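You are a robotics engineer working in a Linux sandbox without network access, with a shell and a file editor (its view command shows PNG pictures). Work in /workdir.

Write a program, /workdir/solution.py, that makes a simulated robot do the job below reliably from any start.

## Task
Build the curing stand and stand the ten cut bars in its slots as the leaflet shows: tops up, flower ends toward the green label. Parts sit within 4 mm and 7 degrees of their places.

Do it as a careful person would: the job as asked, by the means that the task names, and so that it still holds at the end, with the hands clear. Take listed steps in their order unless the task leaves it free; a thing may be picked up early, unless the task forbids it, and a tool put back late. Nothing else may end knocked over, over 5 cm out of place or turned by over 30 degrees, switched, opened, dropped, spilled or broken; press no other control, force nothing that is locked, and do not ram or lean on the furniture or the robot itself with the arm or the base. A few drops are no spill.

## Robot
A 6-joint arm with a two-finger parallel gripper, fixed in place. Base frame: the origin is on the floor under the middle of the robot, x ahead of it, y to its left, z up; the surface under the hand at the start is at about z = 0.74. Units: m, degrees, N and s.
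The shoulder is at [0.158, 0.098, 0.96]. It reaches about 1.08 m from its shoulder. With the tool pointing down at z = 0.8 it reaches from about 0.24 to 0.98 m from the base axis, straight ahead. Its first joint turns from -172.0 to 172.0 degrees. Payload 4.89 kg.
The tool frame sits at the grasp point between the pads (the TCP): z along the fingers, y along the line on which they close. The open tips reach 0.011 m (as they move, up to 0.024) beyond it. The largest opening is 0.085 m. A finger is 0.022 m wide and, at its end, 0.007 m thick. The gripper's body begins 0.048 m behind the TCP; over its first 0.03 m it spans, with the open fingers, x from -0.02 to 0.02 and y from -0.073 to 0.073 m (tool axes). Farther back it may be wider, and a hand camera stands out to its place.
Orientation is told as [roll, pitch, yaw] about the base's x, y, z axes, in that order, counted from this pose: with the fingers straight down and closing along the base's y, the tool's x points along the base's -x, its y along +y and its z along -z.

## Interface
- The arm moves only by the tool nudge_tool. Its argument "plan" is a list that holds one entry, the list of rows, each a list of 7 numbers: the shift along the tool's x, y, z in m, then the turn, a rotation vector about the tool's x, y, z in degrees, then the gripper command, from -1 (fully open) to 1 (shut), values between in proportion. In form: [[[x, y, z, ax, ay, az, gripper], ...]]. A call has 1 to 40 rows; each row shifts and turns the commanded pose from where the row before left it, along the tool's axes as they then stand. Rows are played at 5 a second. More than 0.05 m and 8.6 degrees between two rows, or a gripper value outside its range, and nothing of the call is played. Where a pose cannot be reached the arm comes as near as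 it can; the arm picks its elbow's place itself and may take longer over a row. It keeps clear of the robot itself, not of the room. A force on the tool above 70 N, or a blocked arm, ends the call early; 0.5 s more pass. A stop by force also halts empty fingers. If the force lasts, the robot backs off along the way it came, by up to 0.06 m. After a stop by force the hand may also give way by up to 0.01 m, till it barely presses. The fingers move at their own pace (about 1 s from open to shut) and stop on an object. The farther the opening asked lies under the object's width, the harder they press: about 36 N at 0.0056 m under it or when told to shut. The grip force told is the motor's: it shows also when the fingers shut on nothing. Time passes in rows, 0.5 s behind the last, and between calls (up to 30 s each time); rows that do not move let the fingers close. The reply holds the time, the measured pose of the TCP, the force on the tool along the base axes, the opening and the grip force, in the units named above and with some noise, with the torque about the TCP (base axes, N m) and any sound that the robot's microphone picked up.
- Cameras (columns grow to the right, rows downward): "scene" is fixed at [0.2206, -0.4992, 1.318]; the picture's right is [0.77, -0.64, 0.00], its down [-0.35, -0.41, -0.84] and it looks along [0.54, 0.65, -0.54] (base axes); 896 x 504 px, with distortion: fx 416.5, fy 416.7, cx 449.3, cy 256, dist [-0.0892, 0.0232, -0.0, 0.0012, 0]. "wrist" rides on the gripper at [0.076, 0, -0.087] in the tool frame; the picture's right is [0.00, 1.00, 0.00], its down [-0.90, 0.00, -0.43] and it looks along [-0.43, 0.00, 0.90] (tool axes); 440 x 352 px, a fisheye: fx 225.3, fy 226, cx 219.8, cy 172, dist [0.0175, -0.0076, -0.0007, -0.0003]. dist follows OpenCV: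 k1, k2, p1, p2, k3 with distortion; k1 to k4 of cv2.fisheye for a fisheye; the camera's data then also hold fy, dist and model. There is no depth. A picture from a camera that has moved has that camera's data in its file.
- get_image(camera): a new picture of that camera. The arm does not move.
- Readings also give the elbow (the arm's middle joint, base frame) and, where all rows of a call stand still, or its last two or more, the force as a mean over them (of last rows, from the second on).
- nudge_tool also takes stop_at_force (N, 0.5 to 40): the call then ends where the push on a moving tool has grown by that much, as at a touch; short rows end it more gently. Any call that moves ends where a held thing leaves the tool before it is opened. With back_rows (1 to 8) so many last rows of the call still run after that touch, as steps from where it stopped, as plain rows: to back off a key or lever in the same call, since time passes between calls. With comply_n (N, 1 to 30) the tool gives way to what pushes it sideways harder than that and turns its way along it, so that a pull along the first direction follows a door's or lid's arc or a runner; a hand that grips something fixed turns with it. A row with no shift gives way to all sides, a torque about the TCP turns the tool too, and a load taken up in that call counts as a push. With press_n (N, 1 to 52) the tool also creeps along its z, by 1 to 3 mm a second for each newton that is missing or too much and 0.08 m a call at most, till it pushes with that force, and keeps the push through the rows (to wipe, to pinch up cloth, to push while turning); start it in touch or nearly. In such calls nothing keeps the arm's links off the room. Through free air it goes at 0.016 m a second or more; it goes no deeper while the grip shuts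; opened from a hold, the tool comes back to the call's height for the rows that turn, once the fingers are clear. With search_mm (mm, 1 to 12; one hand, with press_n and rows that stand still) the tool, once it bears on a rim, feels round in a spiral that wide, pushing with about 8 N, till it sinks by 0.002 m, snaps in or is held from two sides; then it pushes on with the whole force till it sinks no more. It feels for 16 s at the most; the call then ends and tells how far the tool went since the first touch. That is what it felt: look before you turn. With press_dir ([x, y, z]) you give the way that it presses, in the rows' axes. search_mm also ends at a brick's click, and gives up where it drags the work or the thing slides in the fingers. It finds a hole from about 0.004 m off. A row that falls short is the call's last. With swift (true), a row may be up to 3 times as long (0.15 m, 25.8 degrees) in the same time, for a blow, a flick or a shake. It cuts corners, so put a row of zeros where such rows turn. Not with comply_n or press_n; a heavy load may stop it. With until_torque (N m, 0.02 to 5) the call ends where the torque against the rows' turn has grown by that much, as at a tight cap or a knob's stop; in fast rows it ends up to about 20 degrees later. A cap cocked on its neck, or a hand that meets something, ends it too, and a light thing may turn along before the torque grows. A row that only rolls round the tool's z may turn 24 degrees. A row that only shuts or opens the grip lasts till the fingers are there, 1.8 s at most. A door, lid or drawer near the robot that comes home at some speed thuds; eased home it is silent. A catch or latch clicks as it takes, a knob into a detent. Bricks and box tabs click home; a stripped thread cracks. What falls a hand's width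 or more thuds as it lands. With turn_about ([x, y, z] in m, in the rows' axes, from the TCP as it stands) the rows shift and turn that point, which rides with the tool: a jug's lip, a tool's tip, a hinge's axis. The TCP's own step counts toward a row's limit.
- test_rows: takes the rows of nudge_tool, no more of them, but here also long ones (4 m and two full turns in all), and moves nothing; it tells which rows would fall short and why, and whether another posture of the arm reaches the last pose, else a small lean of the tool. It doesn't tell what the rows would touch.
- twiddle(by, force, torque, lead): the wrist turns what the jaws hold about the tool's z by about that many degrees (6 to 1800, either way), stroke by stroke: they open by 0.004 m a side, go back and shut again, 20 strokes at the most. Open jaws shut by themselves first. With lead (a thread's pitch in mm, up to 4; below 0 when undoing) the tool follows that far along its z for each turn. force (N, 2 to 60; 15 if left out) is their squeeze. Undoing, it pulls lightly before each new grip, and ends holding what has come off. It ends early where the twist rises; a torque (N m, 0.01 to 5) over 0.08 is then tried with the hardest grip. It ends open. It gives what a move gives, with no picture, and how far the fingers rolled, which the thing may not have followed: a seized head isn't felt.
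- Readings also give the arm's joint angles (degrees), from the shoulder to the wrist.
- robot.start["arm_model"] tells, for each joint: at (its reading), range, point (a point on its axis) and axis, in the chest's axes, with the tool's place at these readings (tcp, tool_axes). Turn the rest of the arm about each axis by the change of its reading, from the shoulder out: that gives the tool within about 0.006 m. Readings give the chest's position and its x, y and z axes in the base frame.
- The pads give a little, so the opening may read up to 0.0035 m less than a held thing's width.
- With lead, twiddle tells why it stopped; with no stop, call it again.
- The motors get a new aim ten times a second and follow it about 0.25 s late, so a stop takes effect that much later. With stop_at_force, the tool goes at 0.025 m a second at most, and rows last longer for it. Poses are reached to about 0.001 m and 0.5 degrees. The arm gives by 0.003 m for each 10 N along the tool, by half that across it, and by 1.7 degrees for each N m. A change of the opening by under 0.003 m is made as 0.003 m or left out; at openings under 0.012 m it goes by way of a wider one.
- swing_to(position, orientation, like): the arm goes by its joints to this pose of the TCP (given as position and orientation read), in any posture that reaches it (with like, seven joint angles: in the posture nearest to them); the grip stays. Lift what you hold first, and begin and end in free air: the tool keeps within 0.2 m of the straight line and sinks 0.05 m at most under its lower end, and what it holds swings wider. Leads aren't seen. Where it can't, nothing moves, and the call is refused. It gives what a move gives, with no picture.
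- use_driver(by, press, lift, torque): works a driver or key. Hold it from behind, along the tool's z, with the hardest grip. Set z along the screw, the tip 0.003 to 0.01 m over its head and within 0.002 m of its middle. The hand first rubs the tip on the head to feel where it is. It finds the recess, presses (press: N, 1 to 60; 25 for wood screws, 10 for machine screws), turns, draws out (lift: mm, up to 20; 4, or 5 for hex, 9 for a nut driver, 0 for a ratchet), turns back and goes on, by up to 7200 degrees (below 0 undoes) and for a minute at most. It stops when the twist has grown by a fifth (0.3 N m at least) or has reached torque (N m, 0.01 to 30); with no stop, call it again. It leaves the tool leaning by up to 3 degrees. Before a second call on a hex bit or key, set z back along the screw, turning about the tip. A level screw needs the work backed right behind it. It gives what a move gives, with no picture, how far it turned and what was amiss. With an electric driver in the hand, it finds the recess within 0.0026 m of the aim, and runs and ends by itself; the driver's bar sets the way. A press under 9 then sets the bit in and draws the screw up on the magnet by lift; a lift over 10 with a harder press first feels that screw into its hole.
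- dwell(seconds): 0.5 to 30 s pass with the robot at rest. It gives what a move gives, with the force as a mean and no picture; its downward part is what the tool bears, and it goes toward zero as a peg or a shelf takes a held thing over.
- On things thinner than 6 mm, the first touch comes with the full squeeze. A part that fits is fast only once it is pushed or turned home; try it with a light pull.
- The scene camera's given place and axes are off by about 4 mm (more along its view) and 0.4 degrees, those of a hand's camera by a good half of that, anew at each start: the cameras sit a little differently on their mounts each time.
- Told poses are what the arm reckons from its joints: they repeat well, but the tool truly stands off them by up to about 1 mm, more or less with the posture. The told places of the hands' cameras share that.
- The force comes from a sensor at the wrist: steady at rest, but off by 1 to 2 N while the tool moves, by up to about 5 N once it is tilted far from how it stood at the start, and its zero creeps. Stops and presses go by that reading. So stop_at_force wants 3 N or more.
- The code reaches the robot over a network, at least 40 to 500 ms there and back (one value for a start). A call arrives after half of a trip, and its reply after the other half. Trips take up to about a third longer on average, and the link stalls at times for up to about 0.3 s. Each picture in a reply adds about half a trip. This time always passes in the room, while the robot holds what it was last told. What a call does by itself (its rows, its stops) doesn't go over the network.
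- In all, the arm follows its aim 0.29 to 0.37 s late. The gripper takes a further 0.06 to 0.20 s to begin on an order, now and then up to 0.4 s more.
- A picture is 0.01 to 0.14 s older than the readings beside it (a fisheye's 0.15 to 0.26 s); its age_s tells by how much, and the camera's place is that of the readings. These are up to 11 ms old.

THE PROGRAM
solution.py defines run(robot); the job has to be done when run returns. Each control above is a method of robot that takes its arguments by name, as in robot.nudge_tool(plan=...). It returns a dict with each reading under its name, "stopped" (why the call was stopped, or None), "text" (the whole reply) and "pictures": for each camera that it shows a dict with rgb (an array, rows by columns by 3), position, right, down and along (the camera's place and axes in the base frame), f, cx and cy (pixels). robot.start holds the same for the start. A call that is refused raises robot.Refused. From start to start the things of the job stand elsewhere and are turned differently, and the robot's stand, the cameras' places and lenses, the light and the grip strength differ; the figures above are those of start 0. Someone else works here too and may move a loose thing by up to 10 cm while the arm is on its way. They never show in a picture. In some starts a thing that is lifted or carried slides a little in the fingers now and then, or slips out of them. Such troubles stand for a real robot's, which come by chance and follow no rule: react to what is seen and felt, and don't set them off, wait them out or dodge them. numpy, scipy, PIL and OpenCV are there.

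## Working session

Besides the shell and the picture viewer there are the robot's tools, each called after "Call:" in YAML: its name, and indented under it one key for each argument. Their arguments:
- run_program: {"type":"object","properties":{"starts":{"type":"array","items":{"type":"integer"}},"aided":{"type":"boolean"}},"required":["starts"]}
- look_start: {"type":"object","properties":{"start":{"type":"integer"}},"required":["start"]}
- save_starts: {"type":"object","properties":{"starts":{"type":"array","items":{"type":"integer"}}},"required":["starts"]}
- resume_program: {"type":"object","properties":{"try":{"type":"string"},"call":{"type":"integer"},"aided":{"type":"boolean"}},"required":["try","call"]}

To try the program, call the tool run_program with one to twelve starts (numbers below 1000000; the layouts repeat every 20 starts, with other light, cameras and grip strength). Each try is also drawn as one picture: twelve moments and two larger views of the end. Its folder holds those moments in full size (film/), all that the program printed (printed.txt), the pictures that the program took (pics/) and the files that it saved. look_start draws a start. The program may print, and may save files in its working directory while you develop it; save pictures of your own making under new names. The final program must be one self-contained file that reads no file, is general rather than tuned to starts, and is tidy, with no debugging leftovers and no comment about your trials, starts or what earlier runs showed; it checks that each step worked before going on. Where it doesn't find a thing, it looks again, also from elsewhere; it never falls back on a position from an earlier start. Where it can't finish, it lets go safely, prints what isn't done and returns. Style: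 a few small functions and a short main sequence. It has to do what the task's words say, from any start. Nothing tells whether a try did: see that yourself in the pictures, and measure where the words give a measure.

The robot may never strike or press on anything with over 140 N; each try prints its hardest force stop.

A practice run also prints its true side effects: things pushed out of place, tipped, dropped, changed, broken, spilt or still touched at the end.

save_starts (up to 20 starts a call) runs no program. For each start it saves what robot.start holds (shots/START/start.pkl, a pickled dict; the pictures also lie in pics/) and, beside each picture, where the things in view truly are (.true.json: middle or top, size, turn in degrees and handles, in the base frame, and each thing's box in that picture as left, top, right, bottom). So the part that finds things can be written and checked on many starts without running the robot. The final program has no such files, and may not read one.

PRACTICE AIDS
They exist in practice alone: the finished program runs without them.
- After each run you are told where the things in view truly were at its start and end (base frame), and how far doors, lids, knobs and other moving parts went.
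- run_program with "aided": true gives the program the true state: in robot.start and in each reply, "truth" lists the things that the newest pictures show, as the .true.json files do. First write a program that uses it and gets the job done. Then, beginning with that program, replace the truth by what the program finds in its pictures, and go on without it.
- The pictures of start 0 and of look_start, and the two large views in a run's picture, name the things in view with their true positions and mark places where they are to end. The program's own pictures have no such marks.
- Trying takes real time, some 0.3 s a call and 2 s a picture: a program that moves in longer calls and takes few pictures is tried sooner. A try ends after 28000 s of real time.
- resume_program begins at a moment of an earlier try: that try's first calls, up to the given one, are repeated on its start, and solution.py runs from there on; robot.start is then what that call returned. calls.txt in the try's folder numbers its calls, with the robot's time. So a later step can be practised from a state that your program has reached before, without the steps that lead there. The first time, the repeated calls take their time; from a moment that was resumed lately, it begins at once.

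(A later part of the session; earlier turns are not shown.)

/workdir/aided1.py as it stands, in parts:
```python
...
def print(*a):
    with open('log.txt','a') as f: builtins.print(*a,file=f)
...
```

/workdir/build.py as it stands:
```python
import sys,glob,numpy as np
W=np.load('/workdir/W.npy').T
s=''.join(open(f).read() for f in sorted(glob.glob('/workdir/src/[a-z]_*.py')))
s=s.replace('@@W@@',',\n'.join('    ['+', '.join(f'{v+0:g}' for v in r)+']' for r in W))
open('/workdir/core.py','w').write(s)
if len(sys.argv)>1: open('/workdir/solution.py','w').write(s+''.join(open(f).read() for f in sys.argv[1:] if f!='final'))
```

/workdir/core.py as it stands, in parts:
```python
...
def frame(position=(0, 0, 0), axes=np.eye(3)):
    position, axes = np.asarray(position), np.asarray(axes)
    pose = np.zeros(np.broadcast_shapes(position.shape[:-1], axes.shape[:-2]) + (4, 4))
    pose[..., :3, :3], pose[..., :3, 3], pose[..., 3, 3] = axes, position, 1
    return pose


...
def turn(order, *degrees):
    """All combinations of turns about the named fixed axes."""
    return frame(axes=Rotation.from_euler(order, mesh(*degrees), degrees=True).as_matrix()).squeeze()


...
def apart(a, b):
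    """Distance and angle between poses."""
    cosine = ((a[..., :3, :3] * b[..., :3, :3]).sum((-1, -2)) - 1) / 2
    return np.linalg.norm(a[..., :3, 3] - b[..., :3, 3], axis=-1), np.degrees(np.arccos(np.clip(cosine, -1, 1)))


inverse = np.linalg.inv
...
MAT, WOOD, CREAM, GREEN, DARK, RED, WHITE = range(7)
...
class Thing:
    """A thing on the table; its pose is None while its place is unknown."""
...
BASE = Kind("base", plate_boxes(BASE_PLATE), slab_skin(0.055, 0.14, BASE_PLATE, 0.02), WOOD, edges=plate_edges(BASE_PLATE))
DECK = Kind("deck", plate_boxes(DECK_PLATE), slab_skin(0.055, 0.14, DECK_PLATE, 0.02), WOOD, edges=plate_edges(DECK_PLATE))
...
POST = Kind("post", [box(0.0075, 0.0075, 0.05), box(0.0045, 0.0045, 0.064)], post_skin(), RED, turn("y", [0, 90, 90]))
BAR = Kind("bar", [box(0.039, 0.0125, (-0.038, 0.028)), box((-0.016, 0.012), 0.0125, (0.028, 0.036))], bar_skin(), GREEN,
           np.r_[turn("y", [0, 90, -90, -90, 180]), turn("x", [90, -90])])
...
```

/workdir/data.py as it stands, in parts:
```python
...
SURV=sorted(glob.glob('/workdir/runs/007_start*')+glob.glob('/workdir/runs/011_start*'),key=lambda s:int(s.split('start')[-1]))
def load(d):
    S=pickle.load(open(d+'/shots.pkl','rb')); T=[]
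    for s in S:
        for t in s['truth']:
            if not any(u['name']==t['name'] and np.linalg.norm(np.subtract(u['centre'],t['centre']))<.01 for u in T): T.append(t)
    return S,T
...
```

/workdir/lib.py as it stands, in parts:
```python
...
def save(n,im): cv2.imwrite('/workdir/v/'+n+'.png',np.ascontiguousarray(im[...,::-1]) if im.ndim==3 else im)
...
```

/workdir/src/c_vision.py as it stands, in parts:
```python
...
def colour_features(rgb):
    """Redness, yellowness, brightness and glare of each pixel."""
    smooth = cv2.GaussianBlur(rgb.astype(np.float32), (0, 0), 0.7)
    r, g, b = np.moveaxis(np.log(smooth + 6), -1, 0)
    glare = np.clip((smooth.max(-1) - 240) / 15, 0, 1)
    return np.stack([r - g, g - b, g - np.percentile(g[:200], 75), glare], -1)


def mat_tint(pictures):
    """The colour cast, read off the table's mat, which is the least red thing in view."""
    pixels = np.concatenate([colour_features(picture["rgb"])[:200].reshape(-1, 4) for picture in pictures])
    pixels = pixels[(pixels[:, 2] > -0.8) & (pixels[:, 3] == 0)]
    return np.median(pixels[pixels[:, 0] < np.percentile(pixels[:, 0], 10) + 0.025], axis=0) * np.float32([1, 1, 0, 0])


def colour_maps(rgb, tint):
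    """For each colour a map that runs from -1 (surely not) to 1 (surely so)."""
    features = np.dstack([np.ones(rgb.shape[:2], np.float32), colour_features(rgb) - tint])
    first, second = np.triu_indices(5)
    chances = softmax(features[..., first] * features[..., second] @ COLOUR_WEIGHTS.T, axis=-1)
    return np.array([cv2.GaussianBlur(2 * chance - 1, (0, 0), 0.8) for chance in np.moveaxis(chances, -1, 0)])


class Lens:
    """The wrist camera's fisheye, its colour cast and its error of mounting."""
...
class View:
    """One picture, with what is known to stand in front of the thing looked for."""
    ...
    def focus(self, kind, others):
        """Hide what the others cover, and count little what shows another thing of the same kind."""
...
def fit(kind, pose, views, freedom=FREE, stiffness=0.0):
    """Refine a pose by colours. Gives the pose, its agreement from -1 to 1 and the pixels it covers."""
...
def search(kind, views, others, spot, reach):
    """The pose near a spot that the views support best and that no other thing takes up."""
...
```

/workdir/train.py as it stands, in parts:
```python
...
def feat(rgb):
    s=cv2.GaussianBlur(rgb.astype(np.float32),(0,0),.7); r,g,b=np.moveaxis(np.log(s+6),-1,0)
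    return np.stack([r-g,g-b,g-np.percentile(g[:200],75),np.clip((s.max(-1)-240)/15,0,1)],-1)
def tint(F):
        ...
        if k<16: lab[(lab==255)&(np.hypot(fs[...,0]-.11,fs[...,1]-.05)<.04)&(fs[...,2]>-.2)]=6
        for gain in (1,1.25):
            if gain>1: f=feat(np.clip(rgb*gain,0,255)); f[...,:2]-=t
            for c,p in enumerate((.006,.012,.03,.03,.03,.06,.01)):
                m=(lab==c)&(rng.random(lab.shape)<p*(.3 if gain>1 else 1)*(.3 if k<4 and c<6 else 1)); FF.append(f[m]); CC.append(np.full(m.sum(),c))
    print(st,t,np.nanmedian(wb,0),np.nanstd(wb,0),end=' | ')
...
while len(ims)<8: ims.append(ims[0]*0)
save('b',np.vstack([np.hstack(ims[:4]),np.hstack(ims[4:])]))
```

View /workdir/v/a.png

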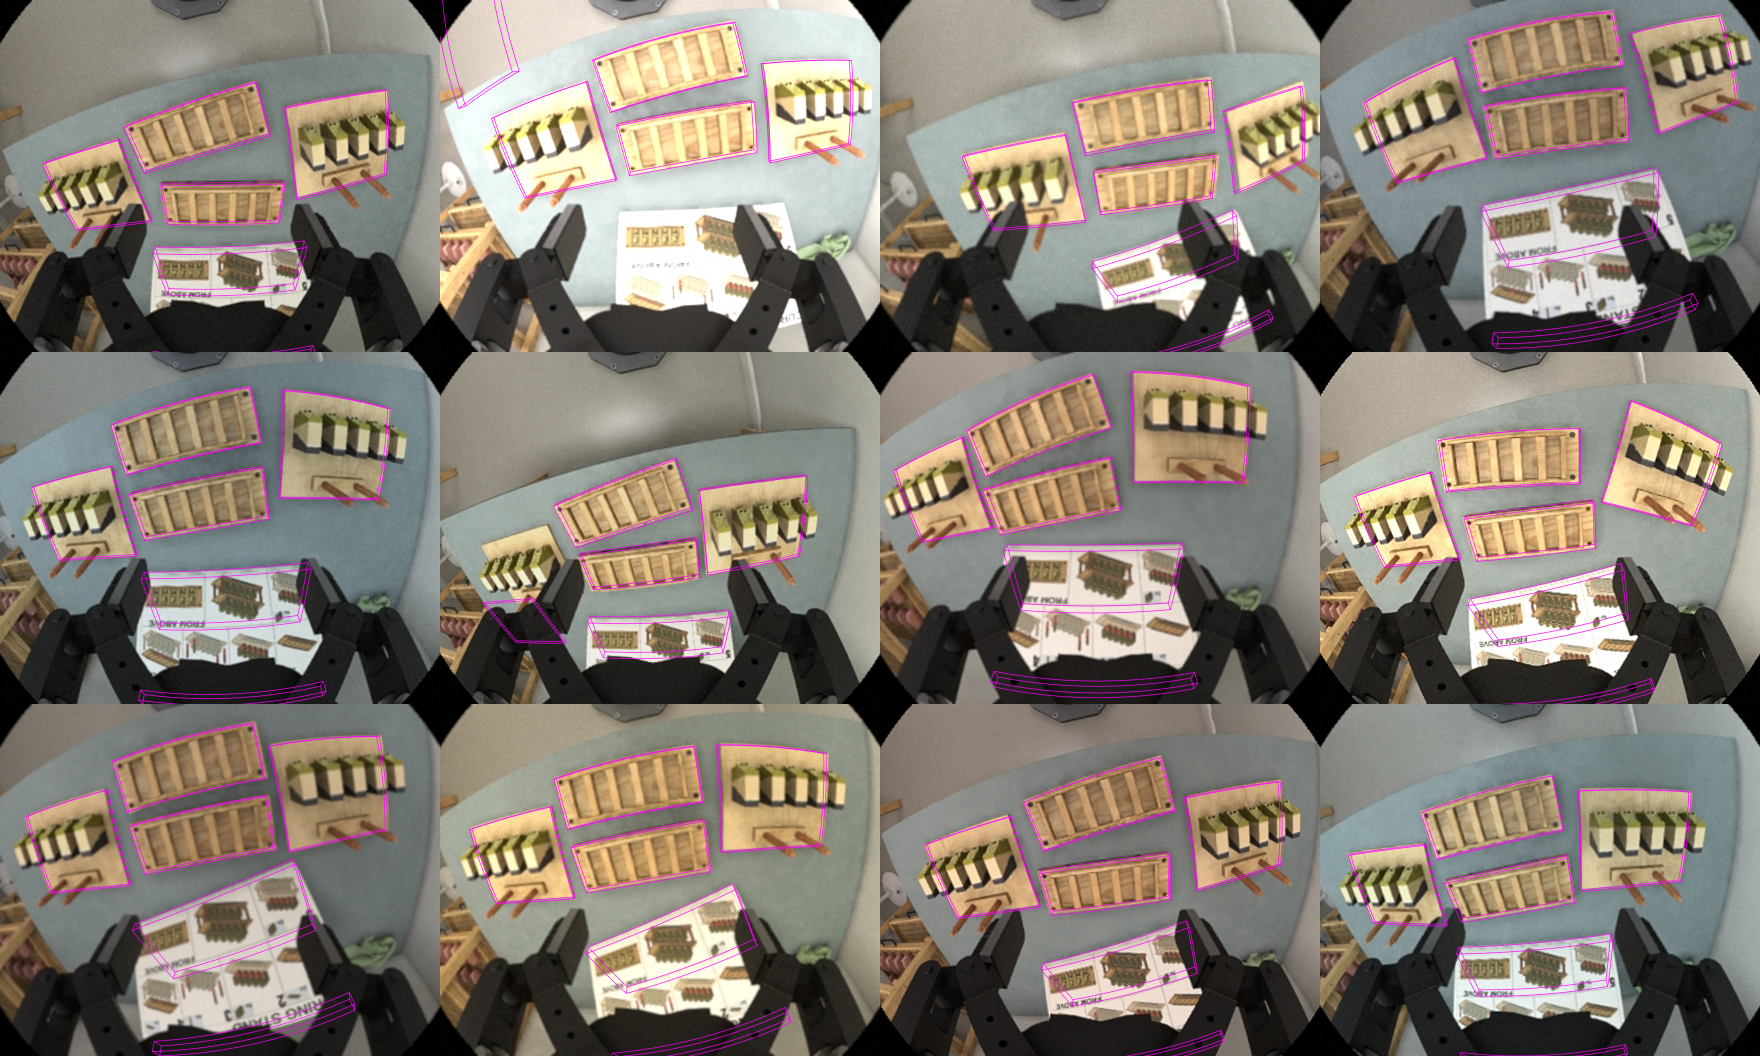

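```bash
cd /workdir && python3 - <<'E'
s=open('train.py').read()
s=s.replace("np.clip((s.max(-1)-240)/15,0,1)","np.clip((s-243)/11,0,1).mean(-1)")
s=s.replace("for gain in (1,1.25):","for gain in (1,max(1.01,rng.uniform(200,275)/np.percentile(rgb[:200,:,1],75))):")
s=s.replace("(.3 if gain>1 else 1)","((.5 if (rgb>252).mean()<.01 else 0) if gain>1 else 1)")
s=s.replace("        for gain in","        if k<4: lab[(lab==255)&(rgb.min(-1)>248)]=6\n        for gain in")
s=s.replace("save('b',np.vstack([np.hstack(ims[:4]),np.hstack(ims[4:])]))","save('b',np.hstack(ims[:4]))")
open('train.py','w').write(s)
s=open('src/c_vision.py').read()
s=s.replace("np.clip((smooth.max(-1) - 240) / 15, 0, 1)","np.clip((smooth - 243) / 11, 0, 1).mean(-1)")
s=s.replace("""    return np.array([cv2.GaussianBlur(2 * chance""","""    chances[..., :GREEN] = np.maximum(chances[..., :GREEN], 0.5 * (features[..., 4:] > 0.9))
    return np.array([cv2.GaussianBlur(2 * chance""")
open('src/c_vision.py','w').write(s)
E
export OMP_NUM_THREADS=1; python3 train.py 2>/dev/null | tail -7; python3 build.py
cat > /tmp/t2.py <<'E'
import sys,time; sys.path.insert(0,'/workdir')
from core import *
from data import SURV,load,pickle,overlay,sheet
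np.set_printoptions(suppress=True,linewidth=200,precision=1)
cal=pickle.load(open('cal.pkl','rb')); E={BAR:[],POST:[]}
for d in SURV[int(sys.argv[1])::2]:
    S,T=load(d); t0=time.time(); lens=Lens(S[0]['pic']); lens.tint=mat_tint([s['pic'] for s in S[:4]]); lens.mount,PP=cal[d]
    off=np.mean([p[:3,3]-(*t['centre'][:2],.74) for p,n in zip(PP,('base','deck')) for t in T if n in t['name']],0)
    tr={BAR:np.array([frame(t['centre']+off)@turn('yz',-90,t['yaw']+90) for t in T if 'soap' in t['name']]),POST:np.array([frame(t['centre']+off) for t in T if 'post' in t['name']])}
    things=[Thing(BASE,PP[0]),Thing(DECK,PP[1])]; print(d[-7:],end=' ')
    for tag in 'RL':
        V=[View(lens,s['pic'],s['pose'],.085) for s in S if s['tag']==tag]; P=tr[BAR][:,:3,3]; spot=P[(P[:,1]>PP[0][1,3])==(tag=='L')].mean(0)+[.03,0,0]
        for k in [POST]*2+[BAR]*5+[POST,BAR]:
            for v in V: v.focus(k,things)
            p=search(k,V,things,spot,.2)
            if p is None: print('none',end=' '); continue
            p,a,n=fit(k,p,V); things.append(Thing(k,p)); q=tr[k][apart(p,tr[k])[0].argmin()]; dd,an=apart(p,q)
            if k is POST: an=np.degrees(np.arccos(abs(p[2,2])))
            print('%s%.2f/%.1fk'%(k.name[0],a,n/1000)+('(%.0f,%.0f)'%(dd*1000,an) if dd>.003 or an>3 else ''),end=' ')
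            if dd<.006 and an<8: E[k].append(np.r_[(p-q)[:3,3]*1000,Rotation.from_matrix((p@inverse(q))[:3,:3]).as_rotvec(degrees=True) if k is BAR else [an]])
            elif dd>.02: things.pop()
        print('|',end=' ')
    print('%.1fs'%(time.time()-t0))
for k in E: print(k.name,np.mean(E[k],0),np.std(E[k],0))
E
python3 /tmp/t2.py 0 > /tmp/o0 2>&1 & python3 /tmp/t2.py 1 > /tmp/o1 2>&1; wait; cat /tmp/o0 /tmp/o1
```

```text
[[0.95 0.02 0.01 0.   0.   0.   0.02]
 [0.   0.91 0.06 0.01 0.01 0.   0.01]
 [0.   0.25 0.6  0.02 0.04 0.   0.09]
 [0.   0.03 0.04 0.92 0.   0.   0.  ]
 [0.01 0.09 0.05 0.01 0.83 0.   0.01]
 [0.   0.07 0.   0.   0.01 0.91 0.01]
 [0.   0.02 0.02 0.   0.   0.   0.96]]
_start0 p0.83/3.5k p0.80/3.4k b0.49/12.0k b0.51/9.9k b0.53/9.3k b0.49/7.6k b0.53/6.9k p0.78/2.3k(224,16) b0.00/0.0k(230,111) | p0.83/4.0k p0.81/4.0k b0.45/9.8k b0.38/10.9k b0.47/8.3k b0.46/8.5k b0.56/6.5k p0.82/4.0k(252,79) b0.15/0.1k(292,163) | 16.5s
_start4 p0.79/4.1k(4,1) p0.76/3.1k(3,1) b0.48/12.1k b0.56/9.1k b0.50/10.1k b0.50/8.2k b0.48/8.0k p0.75/1.6k(207,55) b0.99/1604.6k(215,82) | p0.78/3.8k p0.81/3.5k b0.42/11.5k b0.40/10.8k b0.50/8.4k b0.45/8.8k b0.53/7.3k p0.83/5.0k(260,12) b0.50/0.3k(276,146) | 17.1s
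_start7 p0.83/3.9k p0.84/3.3k b0.49/12.1k b0.52/9.9k b0.53/9.4k b0.50/7.4k b0.50/7.3k p0.95/1.1k(169,85) b0.00/0.0k(223,106) | p0.84/4.2k p0.84/3.3k(3,0) b0.46/10.3k b0.41/10.8k b0.48/8.4k b0.48/8.2k b0.48/7.9k p0.94/1.4k(261,33) b0.66/0.1k(268,40) | 18.4s
start14 p0.81/3.7k(6,1) p0.84/3.1k(3,0) b0.49/12.1k(3,1) b0.51/9.6k b0.51/9.5k b0.53/7.1k b0.46/7.6k p0.76/1.0k(181,88) b0.23/0.2k(234,169) | p0.84/4.1k p0.84/3.4k(4,0) b0.42/10.9k b0.45/10.1k b0.49/8.6k b0.47/8.3k b0.51/7.4k p0.87/1.5k(263,27) none | 17.4s
start30 p0.84/4.0k p0.82/3.7k(3,0) b0.39/12.8k b0.45/10.4k b0.45/9.9k b0.44/8.1k b0.46/7.6k p0.92/1.7k(172,89) b0.59/0.0k(275,101) | p0.84/4.4k p0.82/4.1k(3,0) b0.36/11.7k b0.43/8.9k b0.36/10.3k b0.50/7.0k b0.37/9.1k p0.68/4.7k(254,25) b0.25/0.1k(279,169) | 17.3s
start49 p0.86/3.8k p0.85/3.6k b0.45/12.4k b0.49/10.3k b0.51/9.5k b0.50/7.9k b0.51/7.3k p0.69/3.0k(215,9) b0.51/21.5k(209,92) | p0.85/4.2k p0.84/4.1k b0.42/11.4k b0.42/10.1k b0.49/8.4k b0.45/8.9k b0.55/6.8k p0.83/4.5k(245,73) b0.57/0.3k(275,136) | 18.4s
start64 p0.85/4.0k p0.81/3.1k(3,1) b0.38/10.8k b0.34/11.4k(3,1) b0.41/8.8k b0.42/7.9k b0.41/7.9k p0.72/1.6k(158,84) b0.32/0.1k(213,92) | p0.83/3.7k p0.85/3.4k b0.35/11.2k b0.43/8.2k b0.31/10.3k b0.36/9.0k b0.45/6.7k p0.87/5.3k(260,17) b0.31/0.5k(275,131) | 18.1s
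bar [-1.   0.2  1.   0.2  0.2  0.2] [0.7 0.5 0.4 1.2 0.4 0.7]
post [ 0.2 -0.   2.8  0.4] [0.5 0.3 0.9 0.3]
_start2 p0.70/3.8k p0.71/3.2k b0.32/12.1k b0.35/10.0k b0.36/9.2k(1,3) b0.27/7.3k b0.25/7.5k p0.61/2.5k(217,16) b0.51/16.2k(218,88) | p0.78/4.2k p0.75/3.6k(4,0) b0.28/11.1k b0.36/8.3k b0.33/8.8k b0.39/8.4k b0.26/8.4k p0.81/5.4k(250,6) b-1.00/0.1k(206,164) | 16.2s
_start5 p0.82/3.7k p0.80/3.6k(3,0) b0.46/12.5k b0.47/10.4k b0.50/9.6k b0.50/7.3k b0.46/7.9k p0.75/2.9k(161,74) b0.59/10.1k(211,118) | p0.81/4.2k p0.80/4.0k(3,1) b0.37/11.4k b0.38/10.4k b0.45/8.5k b0.41/8.8k b0.50/7.0k p0.73/5.3k(252,16) b0.41/6.8k(218,164) | 17.5s
start11 p0.80/3.6k p0.81/3.3k(5,1) b0.56/11.8k(4,1) b0.62/9.9k b0.57/9.4k b0.65/7.3k b0.61/7.2k p0.83/1.3k(166,85) b0.00/0.0k(298,142) | p0.81/4.0k p0.80/4.0k b0.50/10.9k b0.52/9.9k b0.55/8.4k b0.53/8.6k b0.68/6.4k p0.59/3.2k(267,10) b0.47/0.1k(294,55) | 18.6s
start15 p0.82/3.7k(4,0) p0.82/3.5k b0.50/12.3k b0.54/10.1k b0.56/9.6k b0.56/7.2k b0.51/7.8k p0.78/2.2k(221,16) b0.68/14.7k(207,149) | p0.82/3.8k(3,1) p0.82/3.5k b0.52/11.5k b0.61/9.5k b0.59/9.5k b0.55/8.2k b0.60/7.3k p0.70/4.6k(233,10) b0.83/0.1k(210,137) | 17.6s
start41 p0.79/3.9k(3,0) p0.78/3.2k(3,0) b0.49/12.1k b0.98/2425.8k(219,138) b0.59/9.3k b0.55/9.9k b0.57/7.5k p0.85/2.7k(176,85) b0.56/7.4k | p0.78/4.1k p0.78/3.5k(4,1) b0.52/10.1k b0.45/10.9k b0.51/8.4k b0.49/8.4k b0.55/7.4k p0.93/1.4k(266,32) none | 17.2s
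start58 p0.83/4.0k(4,0) p0.82/3.2k b0.48/12.3k b0.49/10.2k b0.52/9.5k b0.48/7.6k b0.48/7.5k p0.81/2.2k(217,4) b0.00/0.0k(255,128) | p0.86/4.2k p0.83/3.8k(3,0) b0.42/10.2k b0.38/11.3k b0.45/8.7k b0.45/8.7k b0.52/7.0k p0.78/2.9k(241,89) b0.17/0.5k(276,94) | 17.3s
bar [-1.   0.2  0.9  0.1  0.4  0.2] [0.6 0.5 0.5 1.2 0.4 0.8]
post [-0.1  0.1  2.9  0.4] [0.6 0.5 0.7 0.2]
```

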